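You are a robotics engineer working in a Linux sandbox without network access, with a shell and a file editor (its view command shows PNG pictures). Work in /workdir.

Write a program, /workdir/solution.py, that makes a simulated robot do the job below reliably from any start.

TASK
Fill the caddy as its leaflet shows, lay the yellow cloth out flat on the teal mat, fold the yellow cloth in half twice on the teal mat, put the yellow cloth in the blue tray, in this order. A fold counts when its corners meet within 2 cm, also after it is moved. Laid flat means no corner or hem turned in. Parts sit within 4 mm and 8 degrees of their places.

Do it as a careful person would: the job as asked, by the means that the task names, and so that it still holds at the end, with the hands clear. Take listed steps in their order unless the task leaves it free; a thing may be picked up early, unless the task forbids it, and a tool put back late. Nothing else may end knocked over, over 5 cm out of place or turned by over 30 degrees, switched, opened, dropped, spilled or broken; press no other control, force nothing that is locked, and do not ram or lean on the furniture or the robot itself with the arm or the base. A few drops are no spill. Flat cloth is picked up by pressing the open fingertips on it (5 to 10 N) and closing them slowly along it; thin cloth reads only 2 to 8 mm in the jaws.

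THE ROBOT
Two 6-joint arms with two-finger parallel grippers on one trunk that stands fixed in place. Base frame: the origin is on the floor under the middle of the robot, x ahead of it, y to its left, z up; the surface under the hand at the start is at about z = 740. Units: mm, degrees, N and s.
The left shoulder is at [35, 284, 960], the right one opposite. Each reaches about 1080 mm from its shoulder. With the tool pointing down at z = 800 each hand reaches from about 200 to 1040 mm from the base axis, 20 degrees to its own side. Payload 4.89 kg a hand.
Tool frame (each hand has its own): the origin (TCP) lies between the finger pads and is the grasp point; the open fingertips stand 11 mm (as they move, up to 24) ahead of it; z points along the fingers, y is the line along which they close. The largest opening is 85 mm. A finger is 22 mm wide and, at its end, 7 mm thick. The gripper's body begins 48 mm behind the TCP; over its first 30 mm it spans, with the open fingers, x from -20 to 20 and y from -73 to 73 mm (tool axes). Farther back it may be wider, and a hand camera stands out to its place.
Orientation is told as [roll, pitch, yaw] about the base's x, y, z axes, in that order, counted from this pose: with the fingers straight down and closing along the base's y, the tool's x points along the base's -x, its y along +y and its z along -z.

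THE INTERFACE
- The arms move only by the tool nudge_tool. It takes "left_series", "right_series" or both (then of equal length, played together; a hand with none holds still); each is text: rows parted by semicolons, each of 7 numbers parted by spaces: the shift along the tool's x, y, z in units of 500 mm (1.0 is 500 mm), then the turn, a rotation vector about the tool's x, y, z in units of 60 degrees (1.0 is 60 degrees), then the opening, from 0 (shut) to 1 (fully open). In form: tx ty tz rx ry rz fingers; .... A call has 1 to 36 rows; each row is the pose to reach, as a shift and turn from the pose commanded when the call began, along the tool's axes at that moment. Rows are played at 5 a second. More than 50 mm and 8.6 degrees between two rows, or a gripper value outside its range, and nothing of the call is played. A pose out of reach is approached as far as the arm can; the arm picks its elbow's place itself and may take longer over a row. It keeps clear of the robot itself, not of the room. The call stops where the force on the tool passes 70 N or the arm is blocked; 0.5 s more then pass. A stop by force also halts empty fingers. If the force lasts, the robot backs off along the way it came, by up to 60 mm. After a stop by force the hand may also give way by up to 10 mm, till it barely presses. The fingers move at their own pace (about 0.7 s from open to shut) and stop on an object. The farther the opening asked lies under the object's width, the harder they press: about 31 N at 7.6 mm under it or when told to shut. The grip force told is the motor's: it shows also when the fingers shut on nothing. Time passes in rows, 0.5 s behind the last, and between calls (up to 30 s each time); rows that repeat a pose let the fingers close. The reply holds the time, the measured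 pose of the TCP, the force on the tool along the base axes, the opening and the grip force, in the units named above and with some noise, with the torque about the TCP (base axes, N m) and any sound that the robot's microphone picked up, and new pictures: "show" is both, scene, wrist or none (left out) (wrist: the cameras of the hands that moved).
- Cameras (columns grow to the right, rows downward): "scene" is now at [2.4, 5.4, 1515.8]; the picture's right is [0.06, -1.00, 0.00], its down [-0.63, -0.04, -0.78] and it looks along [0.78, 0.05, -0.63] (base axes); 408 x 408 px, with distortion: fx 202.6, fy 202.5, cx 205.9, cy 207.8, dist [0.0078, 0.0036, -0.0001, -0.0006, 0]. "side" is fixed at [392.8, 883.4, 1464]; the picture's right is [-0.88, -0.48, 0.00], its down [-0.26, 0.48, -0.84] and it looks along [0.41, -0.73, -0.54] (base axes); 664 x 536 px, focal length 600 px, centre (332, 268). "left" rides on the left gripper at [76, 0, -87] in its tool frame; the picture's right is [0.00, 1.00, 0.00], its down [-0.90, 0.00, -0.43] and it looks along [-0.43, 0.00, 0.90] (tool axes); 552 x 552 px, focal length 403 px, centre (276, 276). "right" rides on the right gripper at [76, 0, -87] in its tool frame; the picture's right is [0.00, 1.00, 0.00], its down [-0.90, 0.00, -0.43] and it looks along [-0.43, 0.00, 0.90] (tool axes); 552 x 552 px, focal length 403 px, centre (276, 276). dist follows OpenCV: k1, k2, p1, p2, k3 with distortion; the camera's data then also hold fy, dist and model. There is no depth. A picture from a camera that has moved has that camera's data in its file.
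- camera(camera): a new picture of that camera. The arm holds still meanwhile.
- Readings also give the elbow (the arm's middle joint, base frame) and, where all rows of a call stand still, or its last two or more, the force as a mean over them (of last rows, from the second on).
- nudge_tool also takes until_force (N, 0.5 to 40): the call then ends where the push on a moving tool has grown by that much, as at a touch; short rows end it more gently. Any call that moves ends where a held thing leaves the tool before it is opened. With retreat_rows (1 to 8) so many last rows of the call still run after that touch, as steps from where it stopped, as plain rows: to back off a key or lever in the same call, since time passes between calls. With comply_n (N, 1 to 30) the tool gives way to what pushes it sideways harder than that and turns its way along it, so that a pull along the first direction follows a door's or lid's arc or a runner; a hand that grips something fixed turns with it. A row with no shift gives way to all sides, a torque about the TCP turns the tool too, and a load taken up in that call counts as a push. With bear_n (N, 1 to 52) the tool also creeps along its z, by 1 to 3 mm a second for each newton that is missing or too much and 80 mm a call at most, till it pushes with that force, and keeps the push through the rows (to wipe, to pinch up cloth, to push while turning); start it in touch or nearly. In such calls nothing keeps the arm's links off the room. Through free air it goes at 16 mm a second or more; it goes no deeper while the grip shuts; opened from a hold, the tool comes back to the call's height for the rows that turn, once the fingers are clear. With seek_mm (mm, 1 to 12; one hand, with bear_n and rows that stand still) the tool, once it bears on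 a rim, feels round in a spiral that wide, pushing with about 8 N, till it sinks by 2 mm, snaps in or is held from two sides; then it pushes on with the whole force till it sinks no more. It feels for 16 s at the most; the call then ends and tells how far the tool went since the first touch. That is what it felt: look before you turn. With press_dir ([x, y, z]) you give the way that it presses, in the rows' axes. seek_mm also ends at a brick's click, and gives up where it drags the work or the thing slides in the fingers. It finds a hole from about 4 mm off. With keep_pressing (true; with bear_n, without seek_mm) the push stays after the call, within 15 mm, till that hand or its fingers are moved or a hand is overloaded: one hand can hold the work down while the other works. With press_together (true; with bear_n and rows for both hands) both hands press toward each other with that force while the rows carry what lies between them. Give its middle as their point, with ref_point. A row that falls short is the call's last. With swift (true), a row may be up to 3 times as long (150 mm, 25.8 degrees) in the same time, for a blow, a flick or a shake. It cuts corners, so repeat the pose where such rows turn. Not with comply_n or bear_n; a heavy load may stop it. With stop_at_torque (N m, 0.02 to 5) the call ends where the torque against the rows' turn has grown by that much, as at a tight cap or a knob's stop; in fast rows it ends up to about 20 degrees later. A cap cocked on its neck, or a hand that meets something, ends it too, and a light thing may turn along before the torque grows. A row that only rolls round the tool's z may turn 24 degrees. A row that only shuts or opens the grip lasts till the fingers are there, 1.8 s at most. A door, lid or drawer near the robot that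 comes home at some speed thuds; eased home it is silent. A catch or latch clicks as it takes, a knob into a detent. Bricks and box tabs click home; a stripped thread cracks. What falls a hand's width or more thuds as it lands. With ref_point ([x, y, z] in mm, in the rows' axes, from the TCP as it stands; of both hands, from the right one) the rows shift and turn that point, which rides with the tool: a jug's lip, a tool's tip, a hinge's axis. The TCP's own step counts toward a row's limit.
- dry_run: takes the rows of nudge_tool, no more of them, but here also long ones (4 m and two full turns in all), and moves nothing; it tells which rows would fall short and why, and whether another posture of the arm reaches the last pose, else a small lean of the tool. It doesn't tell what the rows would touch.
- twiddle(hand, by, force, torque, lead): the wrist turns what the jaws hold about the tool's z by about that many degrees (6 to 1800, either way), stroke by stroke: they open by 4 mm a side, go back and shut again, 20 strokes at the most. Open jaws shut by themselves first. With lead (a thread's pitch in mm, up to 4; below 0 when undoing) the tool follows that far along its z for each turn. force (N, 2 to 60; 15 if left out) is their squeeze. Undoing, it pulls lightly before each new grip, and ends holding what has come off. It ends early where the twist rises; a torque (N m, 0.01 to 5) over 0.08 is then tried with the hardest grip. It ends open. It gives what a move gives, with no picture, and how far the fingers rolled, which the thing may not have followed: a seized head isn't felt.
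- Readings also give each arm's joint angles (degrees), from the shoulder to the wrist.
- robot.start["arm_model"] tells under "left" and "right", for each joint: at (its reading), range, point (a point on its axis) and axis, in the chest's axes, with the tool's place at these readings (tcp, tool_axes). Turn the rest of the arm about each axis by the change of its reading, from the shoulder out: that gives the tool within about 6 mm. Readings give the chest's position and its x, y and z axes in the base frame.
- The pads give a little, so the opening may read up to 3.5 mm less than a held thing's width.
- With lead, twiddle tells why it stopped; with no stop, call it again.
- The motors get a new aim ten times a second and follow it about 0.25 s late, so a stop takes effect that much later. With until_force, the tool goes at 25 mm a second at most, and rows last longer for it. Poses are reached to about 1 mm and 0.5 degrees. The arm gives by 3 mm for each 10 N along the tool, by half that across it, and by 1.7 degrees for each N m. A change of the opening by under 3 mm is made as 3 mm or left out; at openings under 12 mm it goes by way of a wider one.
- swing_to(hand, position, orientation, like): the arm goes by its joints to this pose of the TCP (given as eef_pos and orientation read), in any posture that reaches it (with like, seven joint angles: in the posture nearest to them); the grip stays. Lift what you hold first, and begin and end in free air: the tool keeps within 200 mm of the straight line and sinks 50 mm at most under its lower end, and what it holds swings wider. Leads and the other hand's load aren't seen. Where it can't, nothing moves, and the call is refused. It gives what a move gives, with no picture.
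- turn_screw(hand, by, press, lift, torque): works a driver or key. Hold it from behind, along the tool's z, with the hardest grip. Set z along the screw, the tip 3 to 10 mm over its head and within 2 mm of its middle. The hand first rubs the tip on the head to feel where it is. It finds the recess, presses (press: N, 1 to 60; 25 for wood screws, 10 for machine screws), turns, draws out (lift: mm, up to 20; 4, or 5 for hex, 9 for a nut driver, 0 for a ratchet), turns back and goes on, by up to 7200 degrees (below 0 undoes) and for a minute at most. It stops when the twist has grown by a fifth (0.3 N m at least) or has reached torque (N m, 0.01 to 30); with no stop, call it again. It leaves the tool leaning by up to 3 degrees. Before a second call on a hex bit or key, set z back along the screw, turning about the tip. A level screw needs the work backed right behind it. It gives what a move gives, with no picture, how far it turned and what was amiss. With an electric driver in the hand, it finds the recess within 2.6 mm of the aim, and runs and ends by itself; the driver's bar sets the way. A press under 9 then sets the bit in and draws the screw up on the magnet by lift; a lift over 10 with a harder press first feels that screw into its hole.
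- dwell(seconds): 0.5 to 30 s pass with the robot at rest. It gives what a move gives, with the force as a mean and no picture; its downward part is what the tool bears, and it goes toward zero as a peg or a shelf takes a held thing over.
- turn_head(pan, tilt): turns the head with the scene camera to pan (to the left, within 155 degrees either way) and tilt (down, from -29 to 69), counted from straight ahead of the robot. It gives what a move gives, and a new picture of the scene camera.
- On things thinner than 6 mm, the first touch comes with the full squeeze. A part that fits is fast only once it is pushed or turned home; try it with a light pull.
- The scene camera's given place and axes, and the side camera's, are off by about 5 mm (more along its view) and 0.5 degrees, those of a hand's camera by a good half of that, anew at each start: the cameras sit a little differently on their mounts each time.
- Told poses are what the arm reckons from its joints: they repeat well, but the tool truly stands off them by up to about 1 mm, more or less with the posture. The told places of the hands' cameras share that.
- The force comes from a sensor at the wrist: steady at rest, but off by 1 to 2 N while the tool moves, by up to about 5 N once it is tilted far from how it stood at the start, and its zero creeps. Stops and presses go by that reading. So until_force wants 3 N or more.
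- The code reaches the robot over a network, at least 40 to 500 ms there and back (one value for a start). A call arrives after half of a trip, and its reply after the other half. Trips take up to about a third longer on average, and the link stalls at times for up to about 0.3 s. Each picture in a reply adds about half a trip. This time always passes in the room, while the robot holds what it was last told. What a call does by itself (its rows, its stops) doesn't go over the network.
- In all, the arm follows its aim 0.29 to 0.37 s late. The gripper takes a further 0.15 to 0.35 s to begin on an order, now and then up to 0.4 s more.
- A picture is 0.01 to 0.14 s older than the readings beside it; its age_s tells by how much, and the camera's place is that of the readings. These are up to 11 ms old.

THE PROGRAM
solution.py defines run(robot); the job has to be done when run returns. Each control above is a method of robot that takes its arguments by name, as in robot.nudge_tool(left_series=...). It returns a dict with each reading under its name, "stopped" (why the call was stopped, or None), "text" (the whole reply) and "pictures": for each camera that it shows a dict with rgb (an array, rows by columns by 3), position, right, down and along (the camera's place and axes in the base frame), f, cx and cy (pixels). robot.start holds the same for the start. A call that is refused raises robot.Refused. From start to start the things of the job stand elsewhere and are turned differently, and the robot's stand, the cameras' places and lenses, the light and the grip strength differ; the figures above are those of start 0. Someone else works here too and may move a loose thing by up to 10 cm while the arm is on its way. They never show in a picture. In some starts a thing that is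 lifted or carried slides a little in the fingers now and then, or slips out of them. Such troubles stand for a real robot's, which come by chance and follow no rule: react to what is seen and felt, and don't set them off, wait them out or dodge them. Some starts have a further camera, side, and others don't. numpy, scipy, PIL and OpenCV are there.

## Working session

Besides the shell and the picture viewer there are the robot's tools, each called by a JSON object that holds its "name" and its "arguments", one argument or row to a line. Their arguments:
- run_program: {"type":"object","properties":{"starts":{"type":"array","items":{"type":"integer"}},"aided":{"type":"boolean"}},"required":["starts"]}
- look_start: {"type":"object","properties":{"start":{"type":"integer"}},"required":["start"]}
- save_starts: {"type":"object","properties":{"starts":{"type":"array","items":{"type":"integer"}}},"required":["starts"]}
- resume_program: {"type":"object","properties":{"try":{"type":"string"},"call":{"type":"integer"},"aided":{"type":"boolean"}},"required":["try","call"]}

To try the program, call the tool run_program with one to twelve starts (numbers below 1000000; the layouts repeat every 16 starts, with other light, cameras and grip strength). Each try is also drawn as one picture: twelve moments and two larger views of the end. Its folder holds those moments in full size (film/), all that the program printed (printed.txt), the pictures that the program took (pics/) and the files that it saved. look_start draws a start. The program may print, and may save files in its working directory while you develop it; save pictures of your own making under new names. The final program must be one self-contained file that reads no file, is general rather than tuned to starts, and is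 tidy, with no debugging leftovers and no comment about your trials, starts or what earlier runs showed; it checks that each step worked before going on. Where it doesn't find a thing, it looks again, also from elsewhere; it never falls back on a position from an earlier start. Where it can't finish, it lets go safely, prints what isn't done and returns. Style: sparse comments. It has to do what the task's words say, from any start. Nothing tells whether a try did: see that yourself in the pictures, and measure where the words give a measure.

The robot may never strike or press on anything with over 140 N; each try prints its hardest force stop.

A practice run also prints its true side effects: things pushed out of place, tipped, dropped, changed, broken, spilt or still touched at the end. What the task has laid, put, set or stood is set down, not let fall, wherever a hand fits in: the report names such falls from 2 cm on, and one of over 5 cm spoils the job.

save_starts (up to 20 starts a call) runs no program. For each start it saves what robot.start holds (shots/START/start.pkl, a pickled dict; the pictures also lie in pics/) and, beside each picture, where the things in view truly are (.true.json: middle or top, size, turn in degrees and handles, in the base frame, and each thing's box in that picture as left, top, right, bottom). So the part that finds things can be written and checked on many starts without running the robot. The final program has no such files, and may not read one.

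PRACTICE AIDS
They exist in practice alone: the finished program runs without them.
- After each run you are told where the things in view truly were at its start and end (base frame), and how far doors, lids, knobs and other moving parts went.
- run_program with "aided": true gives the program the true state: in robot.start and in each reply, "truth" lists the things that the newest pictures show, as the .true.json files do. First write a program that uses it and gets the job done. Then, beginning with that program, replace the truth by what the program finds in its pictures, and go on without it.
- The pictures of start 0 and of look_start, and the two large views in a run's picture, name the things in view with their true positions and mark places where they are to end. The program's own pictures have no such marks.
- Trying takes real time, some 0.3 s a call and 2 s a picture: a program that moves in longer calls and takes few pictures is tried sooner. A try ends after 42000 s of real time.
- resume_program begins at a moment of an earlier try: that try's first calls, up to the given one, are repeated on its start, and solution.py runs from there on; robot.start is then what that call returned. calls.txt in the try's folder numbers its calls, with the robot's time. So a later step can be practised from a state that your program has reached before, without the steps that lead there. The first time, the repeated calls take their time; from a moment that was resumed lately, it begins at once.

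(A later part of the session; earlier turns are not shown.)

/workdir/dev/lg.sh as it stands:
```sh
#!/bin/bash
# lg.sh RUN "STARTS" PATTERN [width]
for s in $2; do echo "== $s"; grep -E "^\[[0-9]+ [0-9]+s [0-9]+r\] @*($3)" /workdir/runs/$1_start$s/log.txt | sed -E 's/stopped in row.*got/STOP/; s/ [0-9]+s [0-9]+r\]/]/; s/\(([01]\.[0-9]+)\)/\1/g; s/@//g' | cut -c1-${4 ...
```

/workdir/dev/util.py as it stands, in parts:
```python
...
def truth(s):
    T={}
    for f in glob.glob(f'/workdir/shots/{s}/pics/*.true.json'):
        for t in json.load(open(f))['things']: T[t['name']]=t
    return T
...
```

{"name": "run_program", "arguments": {
  "starts": [0,1,3,4,6,8,9,10,12,14,15,11],
  "aided": true
}}

```text
start 0: the program ran to its end; ended at 770 s after 381 calls; force stops 0; side effects: none; picture: runs/041_start0/film.png
truly, at the start (base frame, mm): pouring caddy middle [871.0, 415.0, 762.0], turned 125.0 degrees; three-well mould middle [823.0, -18.0, 750.0], turned 68.0 degrees; pink silicone cup middle [654.0, -118.0, 773.0], turned -98.0 degrees; pink mica pot middle [838.0, 134.0, 762.0], turned 105.0 degrees; pink stirring rod middle [633.0, 283.0, 800.0], turned 4.0 degrees; white silicone cup middle [962.0, 85.0, 773.0], turned 92.0 degrees; white mica pot middle [765.0, 91.0, 762.0], turned -23.0 degrees; white stirring rod middle [629.0, 339.0, 800.0], turned 4.0 degrees; yellow cloth middle [979.0, -329.0, 760.0], its own corners [[910.0, -360.0, 743.0], [994.0, -433.0, 750.0], [1000.0, -312.0, 784.0], [946.0, -191.0, 741.0]], 27% lying open; teal mat top [820.0, 0.0, 742.0], turned -90.0 degrees; pour tray top [730.0, -335.0, 744.0], turned -90.0 degrees; rod block middle [631.0, 311.0, 757.0], turned -86.0 degrees; blue tray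 middle [730.0, -335.0, 751.0], turned -90.0 degrees
truly, at the end (base frame, mm): pouring caddy middle [871.0, 415.0, 762.0], turned 125.0 degrees; three-well mould middle [910.0, 442.0, 760.0], turned 126.0 degrees; pink silicone cup middle [881.0, 328.0, 783.0], turned -74.0 degrees; pink mica pot middle [958.0, 372.0, 772.0], turned 90.0 degrees; pink stirring rod middle [844.0, 367.0, 807.0], turned 9.0 degrees; white silicone cup middle [792.0, 456.0, 783.0], turned 77.0 degrees; white mica pot middle [860.0, 513.0, 772.0], turned -29.0 degrees; white stirring rod middle [816.0, 406.0, 807.0], turned -1.0 degrees; yellow cloth middle [723.0, -331.0, 747.0], its own corners [[792.0, -260.0, 745.0], [797.0, -262.0, 746.0], [794.0, -261.0, 747.0], [787.0, -260.0, 745.0]], 25% lying open; teal mat top [820.0, 0.0, 742.0], turned -90.0 degrees; pour tray top [730.0, -335.0, 744.0], turned -90.0 degrees; rod block middle [631.0, 311.0, 757.0], turned -86.0 degrees; blue tray middle [730.0, -335.0, 751.0], turned -90.0 degrees

start 1: the program ran to its end; ended at 1456 s after 778 calls; force stops 0; side effects: none; picture: runs/041_start1/film.png
truly, at the start (base frame, mm): pouring caddy middle [867.0, 452.0, 762.0], turned -172.0 degrees; three-well mould middle [768.0, 32.0, 750.0], turned -7.0 degrees; pink silicone cup middle [750.0, 111.0, 773.0], turned 74.0 degrees; pink mica pot middle [704.0, -55.0, 762.0], turned 145.0 degrees; pink stirring rod middle [663.0, 392.0, 800.0], turned -19.0 degrees; white silicone cup middle [860.0, 281.0, 773.0], turned 78.0 degrees; white mica pot middle [760.0, 190.0, 762.0], turned -24.0 degrees; white stirring rod middle [681.0, 445.0, 800.0], turned -19.0 degrees; yellow cloth middle [964.0,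 -273.0, 759.0], its own corners [[906.0, -261.0, 741.0], [949.0, -367.0, 741.0], [938.0, -366.0, 764.0], [1051.0, -158.0, 741.0]], 28% lying open; teal mat top [820.0, 100.0, 742.0], turned -90.0 degrees; pour tray top [730.0, -235.0, 744.0], turned -90.0 degrees; blue tray middle [730.0, -235.0, 751.0], turned -90.0 degrees; rod block middle [672.0, 418.0, 757.0], turned -109.0 degrees
truly, at the end (base frame, mm): pouring caddy middle [867.0, 452.0, 762.0], turned -172.0 degrees; three-well mould middle [860.0, 498.0, 760.0], turned -171.0 degrees; pink silicone cup middle [950.0, 421.0, 783.0], turned 93.0 degrees; pink mica pot middle [945.0, 509.0, 772.0], turned -167.0 degrees; pink stirring rod middle [897.0, 405.0, 807.0], turned 19.0 degrees; white silicone cup middle [795.0, 399.0, 783.0], turned 86.0 degrees; white mica pot middle [775.0, 486.0, 772.0], turned 24.0 degrees; white stirring rod middle [850.0, 398.0, 807.0], turned 29.0 degrees; yellow cloth middle [733.0, -237.0, 748.0], its own corners [[816.0, -292.0, 746.0], [783.0, -313.0, 745.0], [808.0, -301.0, 745.0], [819.0, -288.0, 745.0]], 28% lying open; teal mat top [820.0, 100.0, 742.0], turned -90.0 degrees; pour tray top [730.0, -235.0, 744.0], turned -90.0 degrees; rod block middle [672.0, 418.0, 757.0], turned -109.0 degrees; blue tray middle [730.0, -235.0, 751.0], turned -90.0 degrees

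start 3: the program ran to its end; ended at 825 s after 423 calls; force stops 0; side effects: none; picture: runs/041_start3/film.png
truly, at the start (base frame, mm): pouring caddy middle [857.0, 603.0, 762.0], turned 168.0 degrees; three-well mould middle [876.0, 88.0, 750.0], turned -162.0 degrees; pink silicone cup middle [886.0, 303.0, 773.0], turned 136.0 degrees; pink mica pot middle [726.0, 116.0, 762.0], turned -56.0 degrees; pink stirring rod middle [634.0, 433.0, 800.0], turned -1.0 degrees; white silicone cup middle [675.0, 349.0, 773.0], turned -83.0 degrees; white mica pot middle [735.0, 225.0, 762.0], turned 131.0 degrees; white stirring rod middle [635.0, 489.0, 800.0], turned -1.0 degrees; yellow cloth middle [959.0, -214.0, 761.0], its own corners [[880.0, -217.0, 741.0], [910.0, -323.0, 752.0], [971.0, -279.0, 795.0], [999.0, -83.0, 741.0]], 30% lying open; teal mat top [820.0, 150.0, 742.0], turned -90.0 degrees; pour tray top [730.0, -185.0, 744.0], turned -90.0 degrees; rod block middle [634.0, 461.0, 757.0], turned -91.0 degrees; blue tray middle [730.0, -185.0, 751.0], turned -90.0 degrees
truly, at the end (base frame, mm): pouring caddy middle [857.0, 603.0, 762.0], turned 168.0 degrees; three-well mould middle [867.0, 648.0, 760.0], turned 168.0 degrees; pink silicone cup middle [924.0, 547.0, 783.0], turned 154.0 degrees; pink mica pot middle [950.0, 631.0, 772.0], turned -28.0 degrees; pink stirring rod middle [870.0, 550.0, 807.0], turned 17.0 degrees; white silicone cup middle [772.0, 579.0, 783.0], turned -63.0 degrees; white mica pot middle [782.0, 667.0, 772.0], turned 159.0 degrees; white stirring rod middle [823.0, 560.0, 807.0], turned 8.0 degrees; yellow cloth middle [735.0, -186.0, 747.0], its own corners [[807.0, -254.0, 747.0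], [804.0, -254.0, 745.0], [809.0, -251.0, 746.0], [811.0, -251.0, 747.0]], 26% lying open; teal mat top [820.0, 150.0, 742.0], turned -90.0 degrees; pour tray top [730.0, -185.0, 744.0], turned -90.0 degrees; rod block middle [634.0, 461.0, 757.0], turned -91.0 degrees; blue tray middle [730.0, -185.0, 751.0], turned -90.0 degrees

start 4: the program ran to its end; ended at 852 s after 401 calls; force stops 0; side effects: none; picture: runs/041_start4/film.png
truly, at the start (base frame, mm): pouring caddy middle [876.0, 397.0, 762.0], turned -30.0 degrees; three-well mould middle [870.0, 27.0, 750.0], turned 90.0 degrees; pink silicone cup middle [750.0, 107.0, 773.0], turned -6.0 degrees; pink mica pot middle [736.0, -65.0, 762.0], turned 111.0 degrees; pink stirring rod middle [673.0, 272.0, 800.0], turned 5.0 degrees; white silicone cup middle [656.0, 150.0, 773.0], turned -59.0 degrees; white mica pot middle [900.0, 182.0, 762.0], turned 57.0 degrees; white stirring rod middle [669.0, 328.0, 800.0], turned 5.0 degrees; yellow cloth middle [992.0, -373.0, 761.0], its own corners [[938.0, -397.0, 747.0], [1024.0, -474.0, 755.0], [1074.0, -416.0, 786.0], [963.0, -240.0, 741.0]], 25% lying open; teal mat top [820.0, 0.0, 742.0], turned -90.0 degrees; pour tray top [730.0, -335.0, 744.0], turned -90.0 degrees; rod block middle [671.0, 300.0, 757.0], turned -85.0 degrees; blue tray middle [730.0, -335.0, 751.0], turned -90.0 degrees
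truly, at the end (base frame, mm): pouring caddy middle [876.0, 397.0, 762.0], turned -30.0 degrees; three-well mould middle [853.0, 356.0, 760.0], turned -30.0 degrees; pink silicone cup middle [830.0, 472.0, 783.0], turned 12.0 degrees; pink mica pot middle [778.0, 399.0, 772.0], turned 140.0 degrees; pink stirring rod middle [880.0, 452.0, 807.0], turned -66.0 degrees; white silicone cup middle [965.0, 394.0, 783.0], turned -41.0 degrees; white mica pot middle [927.0, 312.0, 772.0], turned 67.0 degrees; white stirring rod middle [923.0, 427.0, 807.0], turned -86.0 degrees; yellow cloth middle [732.0, -335.0, 747.0], its own corners [[805.0, -402.0, 746.0], [804.0, -404.0, 746.0], [800.0, -408.0, 745.0], [804.0, -401.0, 747.0]], 26% lying open; teal mat top [820.0, 0.0, 742.0], turned -90.0 degrees; pour tray top [730.0, -335.0, 744.0], turned -90.0 degrees; rod block middle [671.0, 300.0, 757.0], turned -85.0 degrees; blue tray middle [730.0, -335.0, 751.0], turned -90.0 degrees

start 6: the program ran to its end; ended at 1017 s after 474 calls; force stops 0; side effects: none; picture: runs/041_start6/film.png
truly, at the start (base frame, mm): pouring caddy middle [906.0, 602.0, 762.0], turned -97.0 degrees; three-well mould middle [874.0, 244.0, 750.0], turned -80.0 degrees; pink silicone cup middle [783.0, 276.0, 773.0], turned 179.0 degrees; pink mica pot middle [906.0, 110.0, 762.0], turned -49.0 degrees; pink stirring rod middle [685.0, 500.0, 800.0], turned -28.0 degrees; white silicone cup middle [688.0, 347.0, 773.0], turned -108.0 degrees; white mica pot middle [723.0, 63.0, 762.0], turned -12.0 degrees; white stirring rod middle [712.0, 550.0, 800.0], turned -28.0 degrees; yellow cloth middle [959.0, -151.0, 762.0], its own corners [[894.0, -136.0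, 741.0], [931.0, -242.0, 756.0], [1002.0, -158.0, 767.0], [1000.0, -22.0, 741.0]], 25% lying open; teal mat top [820.0, 200.0, 742.0], turned -90.0 degrees; pour tray top [730.0, -135.0, 744.0], turned -90.0 degrees; rod block middle [698.0, 525.0, 757.0], turned -118.0 degrees; blue tray middle [730.0, -135.0, 751.0], turned -90.0 degrees
truly, at the end (base frame, mm): pouring caddy middle [906.0, 602.0, 762.0], turned -97.0 degrees; three-well mould middle [861.0, 607.0, 760.0], turned -97.0 degrees; pink silicone cup middle [957.0, 674.0, 783.0], turned -137.0 degrees; pink mica pot middle [870.0, 693.0, 772.0], turned 15.0 degrees; pink stirring rod middle [959.0, 619.0, 807.0], turned 105.0 degrees; white silicone cup middle [939.0, 519.0, 783.0], turned -84.0 degrees; white mica pot middle [850.0, 522.0, 772.0], turned 62.0 degrees; white stirring rod middle [953.0, 572.0, 807.0], turned 95.0 degrees; yellow cloth middle [732.0, -139.0, 747.0], its own corners [[808.0, -206.0, 747.0], [801.0, -209.0, 749.0], [796.0, -216.0, 745.0], [801.0, -211.0, 745.0]], 26% lying open; teal mat top [820.0, 200.0, 742.0], turned -90.0 degrees; pour tray top [730.0, -135.0, 744.0], turned -90.0 degrees; rod block middle [698.0, 525.0, 757.0], turned -118.0 degrees; blue tray middle [730.0, -135.0, 751.0], turned -90.0 degrees

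start 8: the program ran to its end; ended at 912 s after 480 calls; force stops 0; side effects: none; picture: runs/041_start8/film.png
truly, at the start (base frame, mm): pouring caddy middle [869.0, 429.0, 762.0], turned 25.0 degrees; three-well mould middle [798.0, 189.0, 750.0], turned 57.0 degrees; pink silicone cup middle [678.0, 8.0, 773.0], turned -138.0 degrees; pink mica pot middle [901.0, 15.0, 762.0], turned -165.0 degrees; pink stirring rod middle [659.0, 371.0, 800.0], turned -9.0 degrees; white silicone cup middle [646.0, 181.0, 773.0], turned 12.0 degrees; white mica pot middle [792.0, 15.0, 762.0], turned 128.0 degrees; white stirring rod middle [667.0, 426.0, 800.0], turned -9.0 degrees; yellow cloth middle [955.0, -251.0, 757.0], its own corners [[892.0, -263.0, 741.0], [957.0, -366.0, 741.0], [973.0, -349.0, 762.0], [1005.0, -122.0, 742.0]], 31% lying open; teal mat top [820.0, 50.0, 742.0], turned -90.0 degrees; pour tray top [730.0, -285.0, 744.0], turned -90.0 degrees; rod block middle [663.0, 398.0, 757.0], turned -99.0 degrees; blue tray middle [730.0, -285.0, 751.0], turned -90.0 degrees
truly, at the end (base frame, mm): pouring caddy middle [869.0, 429.0, 762.0], turned 25.0 degrees; three-well mould middle [890.0, 387.0, 760.0], turned 25.0 degrees; pink silicone cup middle [780.0, 434.0, 783.0], turned -103.0 degrees; pink mica pot middle [811.0, 350.0, 772.0], turned -139.0 degrees; pink stirring rod middle [826.0, 464.0, 807.0], turned -33.0 degrees; white silicone cup middle [922.0, 500.0, 783.0], turned 39.0 degrees; white mica pot middle [967.0, 423.0, 772.0], turned 154.0 degrees; white stirring rod middle [870.0, 485.0, 807.0], turned -44.0 degrees; yellow cloth middle [730.0, -288.0, 746.0], its own corners [[798.0, -362.0, 751.0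], [802.0, -358.0, 747.0], [801.0, -357.0, 746.0], [795.0, -357.0, 745.0]], 26% lying open; teal mat top [820.0, 50.0, 742.0], turned -90.0 degrees; pour tray top [730.0, -285.0, 744.0], turned -90.0 degrees; rod block middle [663.0, 398.0, 757.0], turned -99.0 degrees; blue tray middle [730.0, -285.0, 751.0], turned -90.0 degrees

start 9: the program ran to its end; ended at 834 s after 385 calls; force stops 0; side effects: none; picture: runs/041_start9/film.png
truly, at the start (base frame, mm): pouring caddy middle [871.0, 410.0, 762.0], turned 151.0 degrees; three-well mould middle [885.0, -43.0, 750.0], turned -154.0 degrees; pink silicone cup middle [823.0, 49.0, 773.0], turned -89.0 degrees; pink mica pot middle [836.0, 208.0, 762.0], turned -71.0 degrees; pink stirring rod middle [677.0, 318.0, 800.0], turned 17.0 degrees; white silicone cup middle [763.0, -40.0, 773.0], turned -80.0 degrees; white mica pot middle [896.0, 91.0, 762.0], turned 126.0 degrees; white stirring rod middle [661.0, 372.0, 800.0], turned 17.0 degrees; yellow cloth middle [960.0, -227.0, 759.0], its own corners [[908.0, -252.0, 744.0], [992.0, -316.0, 742.0], [963.0, -274.0, 775.0], [976.0, -96.0, 741.0]], 27% lying open; teal mat top [820.0, 100.0, 742.0], turned -90.0 degrees; pour tray top [730.0, -235.0, 744.0], turned -90.0 degrees; rod block middle [669.0, 345.0, 757.0], turned -73.0 degrees; blue tray middle [730.0, -235.0, 751.0], turned -90.0 degrees
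truly, at the end (base frame, mm): pouring caddy middle [871.0, 410.0, 762.0], turned 151.0 degrees; three-well mould middle [894.0, 452.0, 760.0], turned 152.0 degrees; pink silicone cup middle [919.0, 336.0, 783.0], turned -68.0 degrees; pink mica pot middle [969.0, 410.0, 772.0], turned -60.0 degrees; pink stirring rod middle [868.0, 355.0, 807.0], turned 28.0 degrees; white silicone cup middle [782.0, 411.0, 783.0], turned -48.0 degrees; white mica pot middle [818.0, 493.0, 772.0], turned 137.0 degrees; white stirring rod middle [825.0, 378.0, 807.0], turned 38.0 degrees; yellow cloth middle [726.0, -237.0, 747.0], its own corners [[802.0, -303.0, 746.0], [796.0, -308.0, 746.0], [793.0, -312.0, 745.0], [801.0, -299.0, 747.0]], 27% lying open; teal mat top [820.0, 100.0, 742.0], turned -90.0 degrees; pour tray top [730.0, -235.0, 744.0], turned -90.0 degrees; rod block middle [669.0, 345.0, 757.0], turned -73.0 degrees; blue tray middle [730.0, -235.0, 751.0], turned -90.0 degrees

start 10: the program ran to its end; ended at 962 s after 407 calls; force stops 0; side effects: none; picture: runs/041_start10/film.png
truly, at the start (base frame, mm): pouring caddy middle [911.0, 379.0, 762.0], turned -98.0 degrees; three-well mould middle [624.0, -85.0, 750.0], turned -128.0 degrees; pink silicone cup middle [897.0, -70.0, 773.0], turned -158.0 degrees; pink mica pot middle [830.0, 149.0, 762.0], turned 12.0 degrees; pink stirring rod middle [684.0, 283.0, 800.0], turned 15.0 degrees; white silicone cup middle [740.0, -137.0, 773.0], turned -103.0 degrees; white mica pot middle [758.0, -47.0, 762.0], turned -63.0 degrees; white stirring rod middle [669.0, 338.0, 800.0], turned 15.0 degrees; yellow cloth middle [938.0, -380.0, 765.0], its own corners [[866.0, -401.0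, 742.0], [942.0, -492.0, 746.0], [889.0, -453.0, 769.0], [926.0, -274.0, 741.0]], 21% lying open; teal mat top [820.0, 0.0, 742.0], turned -90.0 degrees; pour tray top [730.0, -335.0, 744.0], turned -90.0 degrees; rod block middle [676.0, 311.0, 757.0], turned -75.0 degrees; blue tray middle [730.0, -335.0, 751.0], turned -90.0 degrees
truly, at the end (base frame, mm): pouring caddy middle [911.0, 379.0, 762.0], turned -98.0 degrees; three-well mould middle [866.0, 386.0, 760.0], turned -97.0 degrees; pink silicone cup middle [964.0, 451.0, 783.0], turned -86.0 degrees; pink mica pot middle [876.0, 470.0, 772.0], turned 75.0 degrees; pink stirring rod middle [964.0, 396.0, 807.0], turned 157.0 degrees; white silicone cup middle [943.0, 296.0, 783.0], turned -42.0 degrees; white mica pot middle [854.0, 300.0, 772.0], turned 44.0 degrees; white stirring rod middle [957.0, 349.0, 807.0], turned 137.0 degrees; yellow cloth middle [726.0, -336.0, 746.0], its own corners [[794.0, -409.0, 747.0], [794.0, -408.0, 745.0], [795.0, -408.0, 746.0], [801.0, -406.0, 746.0]], 27% lying open; teal mat top [820.0, 0.0, 742.0], turned -90.0 degrees; pour tray top [730.0, -335.0, 744.0], turned -90.0 degrees; rod block middle [676.0, 311.0, 757.0], turned -75.0 degrees; blue tray middle [730.0, -335.0, 751.0], turned -90.0 degrees

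start 12: the program ran to its end; ended at 1404 s after 644 calls; force stops 0; side effects: none; picture: runs/041_start12/film.png
truly, at the start (base frame, mm): pouring caddy middle [889.0, 602.0, 762.0], turned 113.0 degrees; three-well mould middle [864.0, 256.0, 750.0], turned 130.0 degrees; pink silicone cup middle [755.0, 335.0, 773.0], turned -108.0 degrees; pink mica pot middle [757.0, 64.0, 762.0], turned 136.0 degrees; pink stirring rod middle [675.0, 451.0, 800.0], turned -3.0 degrees; white silicone cup middle [638.0, 193.0, 773.0], turned 22.0 degrees; white mica pot middle [764.0, 219.0, 762.0], turned 32.0 degrees; white stirring rod middle [678.0, 507.0, 800.0], turned -3.0 degrees; yellow cloth middle [1006.0, -96.0, 763.0], its own corners [[933.0, -108.0, 741.0], [1002.0, -208.0, 748.0], [972.0, -177.0, 767.0], [1030.0, 46.0, 745.0]], 23% lying open; teal mat top [820.0, 200.0, 742.0], turned -90.0 degrees; pour tray top [730.0, -135.0, 744.0], turned -90.0 degrees; blue tray middle [730.0, -135.0, 751.0], turned -90.0 degrees; rod block middle [676.0, 479.0, 757.0], turned -93.0 degrees
truly, at the end (base frame, mm): pouring caddy middle [889.0, 602.0, 762.0], turned 113.0 degrees; three-well mould middle [932.0, 621.0, 760.0], turned 113.0 degrees; pink silicone cup middle [881.0, 515.0, 783.0], turned -125.0 degrees; pink mica pot middle [966.0, 542.0, 772.0], turned 128.0 degrees; pink stirring rod middle [852.0, 561.0, 807.0], turned -9.0 degrees; white silicone cup middle [820.0, 658.0, 783.0], turned 94.0 degrees; white mica pot middle [898.0, 700.0, 772.0], turned 125.0 degrees; white stirring rod middle [833.0, 605.0, 807.0], turned -20.0 degrees; yellow cloth middle [732.0, -139.0, 747.0], its own corners [[806.0, -208.0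, 747.0], [802.0, -206.0, 753.0], [795.0, -217.0, 745.0], [802.0, -210.0, 745.0]], 25% lying open; teal mat top [820.0, 200.0, 742.0], turned -90.0 degrees; pour tray top [730.0, -135.0, 744.0], turned -90.0 degrees; rod block middle [676.0, 479.0, 757.0], turned -93.0 degrees; blue tray middle [730.0, -135.0, 751.0], turned -90.0 degrees

start 14: the program ran to its end; ended at 828 s after 434 calls; force stops 0; side effects: none; picture: runs/041_start14/film.png
truly, at the start (base frame, mm): pouring caddy middle [852.0, 527.0, 762.0], turned -167.0 degrees; three-well mould middle [892.0, 170.0, 750.0], turned 21.0 degrees; pink silicone cup middle [903.0, 333.0, 773.0], turned 5.0 degrees; pink mica pot middle [736.0, 61.0, 762.0], turned -141.0 degrees; pink stirring rod middle [666.0, 520.0, 800.0], turned -9.0 degrees; white silicone cup middle [732.0, 235.0, 773.0], turned -31.0 degrees; white mica pot middle [846.0, 250.0, 762.0], turned 179.0 degrees; white stirring rod middle [674.0, 576.0, 800.0], turned -9.0 degrees; yellow cloth middle [996.0, -112.0, 762.0], its own corners [[936.0, -151.0, 743.0], [1026.0, -217.0, 753.0], [964.0, -186.0, 774.0], [970.0, 19.0, 748.0]], 21% lying open; teal mat top [820.0, 200.0, 742.0], turned -90.0 degrees; pour tray top [730.0, -135.0, 744.0], turned -90.0 degrees; rod block middle [670.0, 548.0, 757.0], turned -99.0 degrees; blue tray middle [730.0, -135.0, 751.0], turned -90.0 degrees
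truly, at the end (base frame, mm): pouring caddy middle [852.0, 527.0, 762.0], turned -167.0 degrees; three-well mould middle [842.0, 573.0, 760.0], turned -167.0 degrees; pink silicone cup middle [937.0, 503.0, 783.0], turned 17.0 degrees; pink mica pot middle [926.0, 592.0, 772.0], turned -98.0 degrees; pink stirring rod middle [886.0, 484.0, 807.0], turned 24.0 degrees; white silicone cup middle [785.0, 469.0, 783.0], turned -18.0 degrees; white mica pot middle [758.0, 554.0, 772.0], turned -128.0 degrees; white stirring rod middle [840.0, 473.0, 807.0], turned 33.0 degrees; yellow cloth middle [735.0, -136.0, 747.0], its own corners [[803.0, -209.0, 745.0], [807.0, -199.0, 748.0], [811.0, -205.0, 747.0], [807.0, -206.0, 745.0]], 26% lying open; teal mat top [820.0, 200.0, 742.0], turned -90.0 degrees; pour tray top [730.0, -135.0, 744.0], turned -90.0 degrees; rod block middle [670.0, 548.0, 757.0], turned -99.0 degrees; blue tray middle [730.0, -135.0, 751.0], turned -90.0 degrees

start 15: the program ran to its end; ended at 890 s after 455 calls; force stops 0; side effects: none; picture: runs/041_start15/film.png
truly, at the start (base frame, mm): pouring caddy middle [871.0, 593.0, 762.0], turned -161.0 degrees; three-well mould middle [952.0, 239.0, 750.0], turned -116.0 degrees; pink silicone cup middle [835.0, 294.0, 773.0], turned -148.0 degrees; pink mica pot middle [855.0, 54.0, 762.0], turned 171.0 degrees; pink stirring rod middle [637.0, 447.0, 800.0], turned 10.0 degrees; white silicone cup middle [746.0, 198.0, 773.0], turned -65.0 degrees; white mica pot middle [663.0, 286.0, 762.0], turned 60.0 degrees; white stirring rod middle [627.0, 502.0, 800.0], turned 10.0 degrees; yellow cloth middle [981.0, -69.0, 762.0], its own corners [[916.0, -93.0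, 746.0], [994.0, -179.0, 744.0], [926.0, -133.0, 783.0], [1003.0, 41.0, 743.0]], 21% lying open; teal mat top [820.0, 200.0, 742.0], turned -90.0 degrees; pour tray top [730.0, -135.0, 744.0], turned -90.0 degrees; rod block middle [632.0, 475.0, 757.0], turned -80.0 degrees; blue tray middle [730.0, -135.0, 751.0], turned -90.0 degrees
truly, at the end (base frame, mm): pouring caddy middle [871.0, 593.0, 762.0], turned -161.0 degrees; three-well mould middle [855.0, 637.0, 760.0], turned -160.0 degrees; pink silicone cup middle [958.0, 579.0, 783.0], turned -129.0 degrees; pink mica pot middle [936.0, 666.0, 772.0], turned -140.0 degrees; pink stirring rod middle [910.0, 553.0, 807.0], turned 49.0 degrees; white silicone cup middle [811.0, 528.0, 783.0], turned -36.0 degrees; white mica pot middle [774.0, 610.0, 772.0], turned 89.0 degrees; white stirring rod middle [864.0, 538.0, 807.0], turned 69.0 degrees; yellow cloth middle [734.0, -137.0, 747.0], its own corners [[809.0, -205.0, 749.0], [812.0, -198.0, 745.0], [810.0, -205.0, 745.0], [794.0, -209.0, 748.0]], 26% lying open; teal mat top [820.0, 200.0, 742.0], turned -90.0 degrees; pour tray top [730.0, -135.0, 744.0], turned -90.0 degrees; rod block middle [632.0, 475.0, 757.0], turned -80.0 degrees; blue tray middle [730.0, -135.0, 751.0], turned -90.0 degrees

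start 11: the program ran to its end; ended at 908 s after 393 calls; force stops 0; side effects: none; picture: runs/041_start11/film.png
truly, at the start (base frame, mm): pouring caddy middle [874.0, 144.0, 762.0], turned 143.0 degrees; three-well mould middle [943.0, -182.0, 750.0], turned -42.0 degrees; pink silicone cup middle [784.0, -338.0, 773.0], turned 67.0 degrees; pink mica pot middle [784.0, -256.0, 762.0], turned 27.0 degrees; pink stirring rod middle [630.0, 22.0, 800.0], turned -5.0 degrees; white silicone cup middle [872.0, -64.0, 773.0], turned 111.0 degrees; white mica pot middle [771.0, -146.0, 762.0], turned 103.0 degrees; white stirring rod middle [635.0, 78.0, 800.0], turned -5.0 degrees; yellow cloth middle [1008.0, -530.0, 767.0], its own corners [[928.0, -543.0, 749.0], [989.0, -647.0, 748.0], [1004.0, -607.0, 780.0], [997.0, -400.0, 741.0]], 21% lying open; teal mat top [820.0, -200.0, 742.0], turned -90.0 degrees; pour tray top [730.0, -535.0, 744.0], turned -90.0 degrees; rod block middle [633.0, 50.0, 757.0], turned -95.0 degrees; blue tray middle [730.0, -535.0, 751.0], turned -90.0 degrees
truly, at the end (base frame, mm): pouring caddy middle [874.0, 144.0, 762.0], turned 143.0 degrees; three-well mould middle [903.0, 181.0, 760.0], turned 144.0 degrees; pink silicone cup middle [910.0, 64.0, 783.0], turned 91.0 degrees; pink mica pot middle [972.0, 130.0, 772.0], turned 60.0 degrees; pink stirring rod middle [863.0, 89.0, 807.0], turned 18.0 degrees; white silicone cup middle [786.0, 157.0, 783.0], turned 124.0 degrees; white mica pot middle [832.0, 233.0, 772.0], turned 126.0 degrees; white stirring rod middle [825.0, 118.0, 807.0], turned 28.0 degrees; yellow cloth middle [829.0, -215.0, 750.0], its own corners [[791.0, -286.0,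 743.0], [683.0, -330.0, 743.0], [834.0, -205.0, 743.0], [902.0, -151.0, 743.0]], 45% lying open; teal mat top [820.0, -200.0, 742.0], turned -90.0 degrees; pour tray top [730.0, -535.0, 744.0], turned -90.0 degrees; blue tray middle [730.0, -535.0, 751.0], turned -90.0 degrees; rod block middle [633.0, 50.0, 757.0], turned -95.0 degrees
Stopped: the cloth will not lie flat. Not done: the cloth is not laid flat; it is not folded once; it is not folded twice; it is not in the tray
```

```bash
cd /workdir && cp solution.py dev/old/sol_041.py; dev/lg.sh 041 "0 3 4 6 8 9 10 12 14 15" 'FLAT|FOLD|TRAY|SETBACK|FILLED|DONE|LATE|LOST|CADDY' 150
```

```text
== 0
[118] FILLED | 
[258] FLAT | T 135,-137,4 129,157,4 -164,149,4 -161,-146,4 o=0.99 d=294,293,295,296,414,419
[298] FOLD1 | T -185,-142,4 -188,149,4 -184,150,4 -185,-144,5 o=0.51 d=291,4,294,2,292,293
[339] FOLD2 | T -168,-72,4 -174,-71,5 -174,-68,6 -168,-72,4 o=0.26 d=6,3,7,0,7,6
[380] TRAY [147 147] | T -29,-260,6 -24,-262,7 -27,-261,8 -34,-260,6 o=0.25 d=5,3,7,5,3,10
[381] DONE | 
== 3
[128] FILLED | 
[297] FLAT | T -158,-170,3 -166,125,3 133,126,3 137,-167,3 o=0.98 d=295,299,293,295,416,420
[338] FOLD1 | T -167,-175,3 -169,120,3 -169,118,3 -171,-172,3 o=0.53 d=295,2,290,5,293,292
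[380] FOLD2 | T -167,59,5 -164,62,3 -169,56,3 -166,61,4 o=0.27 d=5,8,6,2,4,2
[422] TRAY [147.1 148.3] | T -13,-404,7 -16,-404,5 -11,-401,6 -9,-401,7 o=0.26 d=4,6,2,5,4,8
[423] DONE | 
== 4
[134] FILLED | 
[275] FLAT | T 139,-137,2 136,153,2 -161,145,2 -156,-147,2 o=0.98 d=290,297,292,295,412,418
[316] FOLD1 | T -171,-135,2 -174,153,2 -174,154,2 -173,-139,2 o=0.5 d=288,1,293,4,289,292
[358] FOLD2 | T -176,65,3 -178,68,2 -175,70,2 -176,67,5 o=0.27 d=4,4,4,3,5,4
[400] TRAY [147.5 147.2] | T -16,-403,5 -17,-405,5 -21,-409,4 -17,-402,6 o=0.26 d=2,6,8,2,8,3
[401] DONE | 
== 6
[137] FILLED | 
[192] SETBACK the arm falls short | T -137,105,3 76,94,110 -160,145,3 -262,-14,-15 o=0.46 d=239,264,190,174,46,376
[214] SETBACK the arm falls short | T -66,69,3 69,-11,86 -64,107,4 -237,19,1 o=0.41 d=178,196,194,178,38,319
[351] FLAT | T 136,-180,3 -160,-180,3 -160,114,6 136,116,3 o=0.99 d=296,294,296,296,417,419
[391] FOLD1 | T -176,-183,3 -183,-182,3 -192,110,7 -187,109,3 o=0.51 d=7,292,6,292,293,291
[432] FOLD2 | T -183,20,5 -177,25,6 -169,33,3 -170,32,3 o=0.27 d=8,12,1,18,19,10
[473] TRAY [153 148] | T -12,-406,7 -19,-409,9 -24,-416,5 -19,-411,5 o=0.26 d=8,9,7,9,16,4
[474] DONE | 
== 8
[118] FILLED | 
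[357] FLAT | T -163,-154,9 132,-150,6 129,145,3 -163,131,3 o=0.98 d=295,295,292,285,417,408
[397] FOLD1 | T -172,-155,10 -170,-155,3 -174,139,3 -175,133,3 o=0.51 d=7,293,6,287,293,287
[438] FOLD2 | T -173,74,10 -175,72,4 -171,72,4 -164,73,3 o=0.27 d=7,4,7,11,6,11
[479] TRAY [147.8 148.5] | T -24,-412,11 -19,-408,7 -20,-407,6 -26,-407,5 o=0.26 d=7,2,6,8,8,7
[480] DONE | 
== 9
[131] FILLED | 
[262] FLAT | T 143,-153,5 133,140,3 -163,131,3 -151,-164,3 o=1.0 d=293,296,295,294,418,416
[302] FOLD1 | T -179,-167,3 -184,125,3 -185,126,3 -177,-168,3 o=0.51 d=292,1,294,2,293,293
[343] FOLD2 | T -182,58,3 -170,59,3 -173,58,3 -182,56,4 o=0.25 d=12,3,9,2,9,12
[384] TRAY [149.9 148.4] | T -19,-404,6 -25,-409,6 -28,-413,5 -20,-400,7 o=0.27 d=8,5,15,4,13,10
[385] DONE | 
== 10
[118] FILLED | 
[284] FLAT | T -162,-148,2 -165,148,2 133,146,2 134,-148,2 o=0.98 d=296,298,294,296,416,421
[324] FOLD1 | T -173,-149,3 -175,147,3 -174,144,2 -173,-149,2 o=0.51 d=296,3,293,1,293,296
[365] FOLD2 | T -172,79,3 -169,79,2 -166,80,3 -176,78,2 o=0.26 d=3,3,10,4,6,7
[406] TRAY [147.1 148.4] | T -27,-410,6 -27,-409,4 -26,-409,5 -20,-407,5 o=0.27 d=2,1,6,8,2,7
[407] DONE | 
== 12
[118] FILLED | 
[139] SETBACK the arm falls short | T 112,-308,1 180,-408,8 157,-370,35 172,-158,27 o=0.22 d=121,52,213,164,84,251
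[157] SETBACK the arm falls short | T 110,-312,1 197,-400,8 144,-359,30 181,-161,80 o=0.23 d=124,71,208,185,65,250
[214] SETBACK the arm falls short | T -89,18,4 80,77,119 -124,-41,3 -236,-39,1 o=0.46 d=213,263,112,158,69,357
[273] SETBACK the arm falls short | T -170,98,14 -244,-73,11 -113,166,3 77,89,109 o=0.44 d=186,273,231,265,89,373
[334] SETBACK the arm falls short | T -132,64,3 77,90,108 -167,81,3 -256,-38,-20 o=0.55 d=235,266,150,162,39,379
[354] SETBACK the arm falls short | T -56,15,3 42,-56,113 -85,51,3 -226,-18,1 o=0.47 d=164,199,157,173,46,293
[372] SETBACK stopped in row 8 (right hand): the held thing left the tool; the commanded pose is now the measured one | T -59,18,3 50,-22,34 -90,51,4 
[518] FLAT | T 138,-169,3 -153,-178,8 -164,116,3 132,123,5 o=0.98 d=291,294,296,292,415,415
[559] FOLD1 | T -175,-169,3 -173,-175,8 -170,119,4 -168,120,3 o=0.5 d=8,294,2,289,288,295
[601] FOLD2 | T -173,45,5 -173,43,12 -164,50,3 -172,44,4 o=0.26 d=7,15,10,2,10,8
[643] TRAY [153 149] | T -15,-408,7 -19,-406,13 -26,-417,5 -19,-410,5 o=0.25 d=7,15,10,5,14,9
[644] DONE | 
== 14
[120] FILLED | 
[175] SETBACK the arm falls short | T -122,1,3 78,76,116 -151,22,3 -261,40,-49 o=0.53 d=242,261,123,153,36,379
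[310] FLAT | T -162,117,3 -165,-178,3 130,-183,3 134,111,3 o=0.99 d=295,295,294,296,418,417
[350] FOLD1 | T -183,117,4 -177,-178,4 -178,-178,3 -184,114,3 o=0.51 d=295,1,292,3,295,292
[392] FOLD2 | T -171,47,3 -173,48,6 -175,50,4 -169,49,3 o=0.27 d=4,3,6,3,5,5
[433] TRAY [146 149.1] | T -18,-409,5 -14,-399,8 -10,-405,7 -14,-406,5 o=0.26 d=11,7,5,5,9,8
[434] DONE | 
== 15
[118] FILLED | 
[132] SETBACK the arm falls short | T 94,-292,5 172,-377,6 107,-323,43 170,-155,44 o=0.2 d=115,92,179,161,51,225
[331] FLAT | T -167,-175,3 130,-171,6 134,115,3 -159,115,3 o=0.99 d=297,286,293,290,418,407
[371] FOLD1 | T -175,-178,3 -169,-170,3 -181,117,5 -183,115,4 o=0.51 d=10,287,3,293,295,285
[413] FOLD2 | T -185,26,5 -183,22,3 -181,31,3 -164,37,7 o=0.27 d=5,9,18,24,7,25
[454] TRAY [149.9 148 ] | T -10,-405,9 -7,-398,5 -9,-405,5 -25,-409,8 o=0.26 d=9,7,17,16,4,21
[455] DONE | 
```

```bash
cd /workdir && dev/lg.sh 041 "1 11" 'FLAT|FOLD|TRAY|SETBACK|FILLED|DONE|LATE|LOST|CADDY|see |trailed|find' 230
```

```text
== 1
[137] FILLED | 
[142] find 2 0.24 | T 85,-361,1 128,-467,1 117,-466,24 230,-258,1 o=0.28 d=114,26,238,178,112,233
[160] trailed 0.5 127.02 False | T -66,-210,1 -118,-10,7 -98,-90,9 37,-153,67 o=0.31 d=207,82,160,135,124,219
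[193] trailed 0.77 3.10 False | T -93,-53,5 77,89,109 15,-123,5 -240,25,2 o=0.54 d=245,244,295,166,129,341
[220] trailed 0.37 189.35 False | T 65,-117,30 31,75,3 -48,-47,3 5,-233,83 o=0.34 d=197,145,209,141,136,319
[253] trailed 0.6 82.00 False | T 123,67,11 -158,56,3 -105,-52,3 24,63,18 o=0.39 d=281,120,173,99,257,183
[283] trailed 0.72 -2.55 False | T -161,-103,4 74,-175,107 -36,-185,13 -246,-84,2 o=0.55 d=266,145,233,87,150,349
[313] trailed 0.54 88.24 False | T -158,1,6 45,-207,9 -130,-83,4 5,151,64 o=0.48 d=291,215,277,229,89,364
[343] trailed 0.61 -42.41 False | T 75,-156,114 -133,-64,6 -281,-90,-18 -154,-145,7 o=0.5 d=252,152,141,253,385,84
[408] SETBACK the arm falls short | T -6,-29,3 -91,-13,108 -54,9,344 1,2,59 o=0.11 d=136,240,290,64,346,105
[417] find 2 0.29 | T -29,-24,3 -6,49,22 173,148,3 69,60,3 o=0.32 d=79,205,136,129,265,78
[435] trailed 0.47 63.10 False | T 69,-187,21 -102,-91,2 -183,-70,9 -37,-98,5 o=0.31 d=197,84,149,139,278,65
[474] trailed 0.46 77.77 False | T -37,-221,1 -166,-45,3 6,135,36 -124,-75,4 o=0.44 d=218,251,249,170,360,52
[510] trailed 0.78 55.0 True | T -187,-143,4 75,-161,37 67,108,3 -111,134,3 o=0.76 d=265,271,180,287,357,350
[540] SETBACK the cloth has slipped from the fingers | T -247,-149,56 -28,-116,27 -75,147,3 -252,130,-2 o=0.71 d=223,268,178,285,346,334
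[551] find 2 0.71 | T -257,-149,-22 -28,-116,27 -75,147,3 -251,133,-1 o=0.73 d=236,268,177,283,348,335
[586] see 0.86 True [282.1 291.9] [276 258 281 295] [(91, 3, 1.0), (75, 6, 0.7), (90, 1, 1.0), (89, 4, 0.9)] | T -140,-147,3 87,-166,12 126,106,8 -162,126,3 o=0.87 d=228,275,289,274,367,384
[655] see 0.96 True [295.1 297.3] [288 295 284 295] [(95, 4, 0.9), (87, 2, 1.0), (87, 4, 0.9), (95, 2, 1.0)] | T 132,-145,17 -154,-158,3 -169,128,3 122,139,7 o=0.97 d=287,286,291,284,407,405
[655] FLAT | T 132,-145,17 -154,-158,3 -169,128,3 122,139,7 o=0.97 d=287,286,291,284,407,405
[695] see 0.48 True [297.9 147 ] [291 139 298 144] [(89, 2, 1.0), (91, 2, 1.0), (89, 2, 1.0), (96, 3, 0.9)] | T -170,-160,3 -169,-160,4 -171,128,4 -171,124,3 o=0.49 d=1,288,4,284,288,284
[695] FOLD1 | T -170,-160,3 -169,-160,4 -171,128,4 -171,124,3 o=0.49 d=1,288,4,284,288,284
[736] see 0.23 True [146.1 146.7] [137 146 146 144] [(84, 3, 1.0), (93, 3, 1.0), (94, 2, 1.0), (84, 1, 1.0)] | T -161,54,4 -156,53,5 -161,56,3 -162,52,3 o=0.27 d=5,6,4,2,2,6
[736] FOLD2 | T -161,54,4 -156,53,5 -161,56,3 -162,52,3 o=0.27 d=5,6,4,2,2,6
[777] find 2 0.25 | T -5,-392,6 -38,-413,5 -13,-401,5 -2,-388,5 o=0.28 d=39,28,17,5,12,44
[777] TRAY [155.2 158.3] | T -5,-392,6 -38,-413,5 -13,-401,5 -2,-388,5 o=0.28 d=39,28,17,5,12,44
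[778] DONE | 
== 11
[156] FILLED | 
[166] find 4 0.18 | T 108,-343,9 169,-447,8 184,-407,40 177,-200,1 o=0.21 d=121,53,211,159,104,247
[183] SETBACK the arm falls short | T -93,-38,10 -155,7,3 -18,-201,2 44,-110,84 o=0.35 d=77,249,137,172,180,245
[192] find 2 0.36 | T -99,-44,9 -174,-46,3 65,-117,3 25,26,28 o=0.37 d=75,249,151,144,180,213
[209] SETBACK the arm falls short | T -86,-88,6 -164,-29,3 -83,-50,11 42,-152,53 o=0.32 d=98,84,167,151,38,245
[218] find 2 0.31 | T -47,-78,6 -147,-83,3 -71,-49,11 70,-29,11 o=0.32 d=100,84,142,127,38,224
[233] SETBACK the arm falls short | T -18,-176,5 -112,-70,6 32,-212,1 96,-146,50 o=0.23 d=142,202,104,126,62,226
[242] find 2 0.25 | T 29,-95,16 -110,-70,5 92,-113,9 113,-13,3 o=0.26 d=142,207,102,118,66,230
[258] SETBACK the arm falls short | T -21,65,3 83,-145,76 32,47,3 -164,-41,25 o=0.41 d=245,212,216,179,56,273
[267] find 2 0.33 | T -61,97,3 107,11,3 -5,104,3 -144,-60,24 o=0.35 d=189,146,216,179,56,262
[285] SETBACK the arm falls short | T -62,13,3 77,-131,57 2,19,3 -179,-127,3 o=0.38 d=207,176,233,182,64,262
[294] find 2 0.35 | T -100,40,3 99,12,3 -49,79,3 -117,-140,3 o=0.36 d=201,162,229,181,64,264
[312] SETBACK the arm falls short | T -111,-164,3 79,-73,96 -69,-122,4 -165,-40,3 o=0.36 d=230,181,126,135,59,263
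[321] find 2 0.38 | T -41,-155,3 64,56,3 -35,-103,4 -156,-82,3 o=0.39 d=236,187,123,136,52,260
[338] SETBACK the arm falls short | T -106,-58,3 42,-129,85 -32,-203,4 -150,29,21 o=0.32 d=183,132,261,99,163,257
[347] find 2 0.32 | T -83,-63,3 19,-4,26 74,-122,4 -170,-13,7 o=0.33 d=120,132,267,100,168,190
[362] SETBACK the arm falls short | T -124,-119,14 -237,-64,1 -134,-51,3 61,-136,70 o=0.43 d=126,104,223,194,70,314
[371] find 2 0.44 | T -78,-106,16 -208,-114,1 -126,-51,3 54,7,7 o=0.44 d=131,103,189,174,74,289
[387] SETBACK the arm falls short | T -75,-120,3 -187,-96,3 34,-76,5 77,-109,83 o=0.4 d=115,222,95,172,118,276
[393] DONE | 
```

```bash
cd /workdir && cat > dev/short.py <<'E'
import sys,json,re
run=sys.argv[1]
for s in sys.argv[2].split(','):
    d=f'/workdir/runs/{run}_start{s}'; L=open(d+'/log.txt').read().split('\n')
    R={r['n']:r for r in map(json.loads,open(d+'/truth.jsonl'))}
    for i,l in enumerate(L):
        if 'SETBACK' in l:
            n=int(l[1:].split()[0]); 
            while R[n]['name']!='nudge_tool': n-=1
            r=R[n]; print(s,n,re.sub(r'\[\d+ \S+ \S+\] ','',L[i-1])[:60],'|',[ (r[h+'_eef_pos'],r[h+'_orientation']) for h in('left','right')],[x[:230] for x in r['say'] if x])
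E
python3 dev/short.py 041 6,12,14,15,1,11 | sed 's/\.[0-9]\b//g' | cut -c1-520
```

```text
6 192 @@swept (0, 90, -10) [(1, [74, 81, 95])] | T -137,105,3 76 | [([897, 285, 858], [-10, -9, -88]), ([503, 135, 1001], [-23, 0, 85])] ['right hand out of reach, approached as far as the arm can: row 17 (row 17: the arm would meet the other arm; short by 25 mm and 5 degrees)']
6 214 @@pinched [66 -22] 145.88 31 2 | T -94,87,3 88,-9,30 -97,1 | [([541, 621, 1019], [-0, 0, 37]), ([867, 163, 857], [-8, -18, 80])] ['right hand out of reach, approached as far as the arm can: row 7 (row 7: joint 3 at its end (1 is at the shoulder); short by 5 mm and 2 degrees)']
12 139 @@pinched [189 -206] 113.48 31 2 | T 112,-308,1 180,-408,7 | [([540, 620, 1021], [0, 0, 37]), ([991, -13, 831], [-6, -23, 42])] ['right hand out of reach, approached as far as the arm can: row 5 (row 5: joint 3 at its end (1 is at the shoulder); short by 4 mm and 2 degrees)']
12 157 @@pinched [171 -175] 135.46 31 2 | T 112,-309,1 190,-401,7 | [([540, 620, 1021], [0, 0, 37]), ([970, 13, 851], [-10, -21, 69])] ['right hand out of reach, approached as far as the arm can: row 7 (row 7: joint 3 at its end (1 is at the shoulder); short by 10 mm and 4 degrees)']
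12 214 @@swept (0, 90, -10) [(2, [75, 80, 94])] | T -89,18,4 80,7 | [([900, 283, 857], [-10, -10, -88]), ([503, 133, 1001], [-23, 0, 85])] ['right hand out of reach, approached as far as the arm can: row 17 (row 17: the arm would meet the other arm; short by 26 mm and 5 degrees)']
12 273 @@swept (0, 90, -10) [(1, [75, 80, 95])] | T -170,98,14 -2 | [([899, 284, 858], [-10, -9, -88]), ([503, 133, 1001], [-23, -0, 85])] ['right hand out of reach, approached as far as the arm can: row 17 (row 17: the arm would meet the other arm; short by 27 mm and 5 degrees)']
12 334 @@swept (0, 90, -10) [(1, [75, 81, 95])] | T -132,64,3 77, | [([899, 285, 859], [-10, -10, -88]), ([503, 134, 1000], [-23, -0, 85])] ['right hand out of reach, approached as far as the arm can: row 17 (row 17: the arm would meet the other arm; short by 25 mm and 5 degrees)']
12 354 @@pinched [59 -41] 145.16 24 3 | T -94,43,3 54,-48,44 -127 | [([538, 619, 1019], [-0, -0, 37]), ([861, 144, 864], [-8, -13, 83])] ['right hand out of reach, approached as far as the arm can: row 7 (row 7: joint 3 at its end (1 is at the shoulder); short by 6 mm and 2 degrees)']
12 372 @@pinched [41 16] 128.35 31 0 | T -59,18,3 54,-16,49 -90,5 | [([538, 619, 1019], [-0, -0, 37]), ([843, 201, 860], [10, -20, 4])] ['stopped in row 8 (right hand): the held thing left the tool; the commanded pose is now the measured one']
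14 175 @@swept (0, 90, -10) [(1, [75, 78, 96])] | T -122,1,3 78,7 | [([898, 282, 859], [-9, -10, -88]), ([502, 133, 1001], [-23, 0, 85])] ['right hand out of reach, approached as far as the arm can: row 17 (row 17: the arm would meet the other arm; short by 25 mm and 5 degrees)']
15 132 @@pinched [174 -181] 135.31 31 3 | T 96,-291,7 172,-377,4  | [([540, 620, 1020], [0, 0, 37]), ([978, 6, 826], [-5, -24, 57])] ['right hand out of reach, approached as far as the arm can: row 4 (row 4: joint 3 at its end (1 is at the shoulder); short by 6 mm and 3 degrees)']
1 408 swept (-8, 45, 55) [(1, [-236, -30, 49]), (1, [-236, -61 | [([763, 114, 1099], [15, -13, -93]), ([765, 52, 1099], [-16, -13, 94])] []
1 540 swept (-8, 45, 55) [(0, [-236, 88, 49]), (1, [-236, -111 | [([565, 191, 802], [55, -5, -96]), ([565, -14, 802], [-55, -4, 96])] []
11 183 @@swept (0, 90, -10) [(2, [74, -124, 95])] | T -93,-38,10  | [([504, -149, 1002], [22, 0, -80]), ([898, -328, 858], [10, -9, 88])] ['left hand out of reach, approached as far as the arm can: row 16 (row 16: the arm would meet the other arm; short by 22 mm and 4 degrees)']
11 209 @@swept (0, 90, -10) [(2, [75, -126, 96])] | T -86,-88,6 - | [([503, -150, 1002], [22, 0, -80]), ([899, -329, 859], [9, -9, 88])] ['left hand out of reach, approached as far as the arm can: row 16 (row 16: the arm would meet the other arm; short by 20 mm and 4 degrees)']
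11 233 @@swept (0, 90, -10) [(3, [74, -125, 96])] | T -18,-176,5  | [([503, -151, 1001], [22, 0, -80]), ([898, -328, 859], [9, -9, 88])] ['left hand out of reach, approached as far as the arm can: row 16 (row 16: the arm would meet the other arm; short by 19 mm and 3 degrees)']
11 258 @@swept (0, 90, -10) [(2, [75, -126, 95])] | T -21,65,3 83 | [([503, -150, 1002], [22, 0, -80]), ([898, -329, 858], [10, -9, 88])] ['left hand out of reach, approached as far as the arm can: row 16 (row 16: the arm would meet the other arm; short by 20 mm and 4 degrees)']
11 285 @@swept (0, 90, -10) [(3, [75, -125, 96])] | T -62,13,3 77 | [([504, -150, 1002], [22, 0, -80]), ([898, -329, 860], [9, -9, 88])] ['left hand out of reach, approached as far as the arm can: row 16 (row 16: the arm would meet the other arm; short by 20 mm and 4 degrees)']
11 312 @@swept (0, 90, -10) [(2, [75, -125, 96])] | T -111,-164,3 | [([503, -151, 1002], [22, -0, -80]), ([898, -329, 859], [10, -10, 88])] ['left hand out of reach, approached as far as the arm can: row 16 (row 16: the arm would meet the other arm; short by 19 mm and 3 degrees)']
11 338 @@swept (0, 90, -10) [(2, [75, -125, 96])] | T -106,-58,3  | [([504, -150, 1001], [22, 0, -80]), ([899, -329, 859], [9, -9, 88])] ['left hand out of reach, approached as far as the arm can: row 16 (row 16: the arm would meet the other arm; short by 20 mm and 4 degrees)']
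11 362 @@swept (0, 90, -10) [(2, [75, -125, 96])] | T -124,-119,1 | [([503, -151, 1002], [22, 0, -80]), ([898, -329, 859], [9, -9, 88])] ['left hand out of reach, approached as far as the arm can: row 16 (row 16: the arm would meet the other arm; short by 19 mm and 3 degrees)']
11 387 @@swept (0, 90, -10) [(2, [74, -124, 95])] | T -75,-120,3  | [([503, -148, 1002], [22, 0, -80]), ([898, -327, 859], [10, -9, 88])] ['left hand out of reach, approached as far as the arm can: row 16 (row 16: the arm would meet the other arm; short by 22 mm and 4 degrees)']
```

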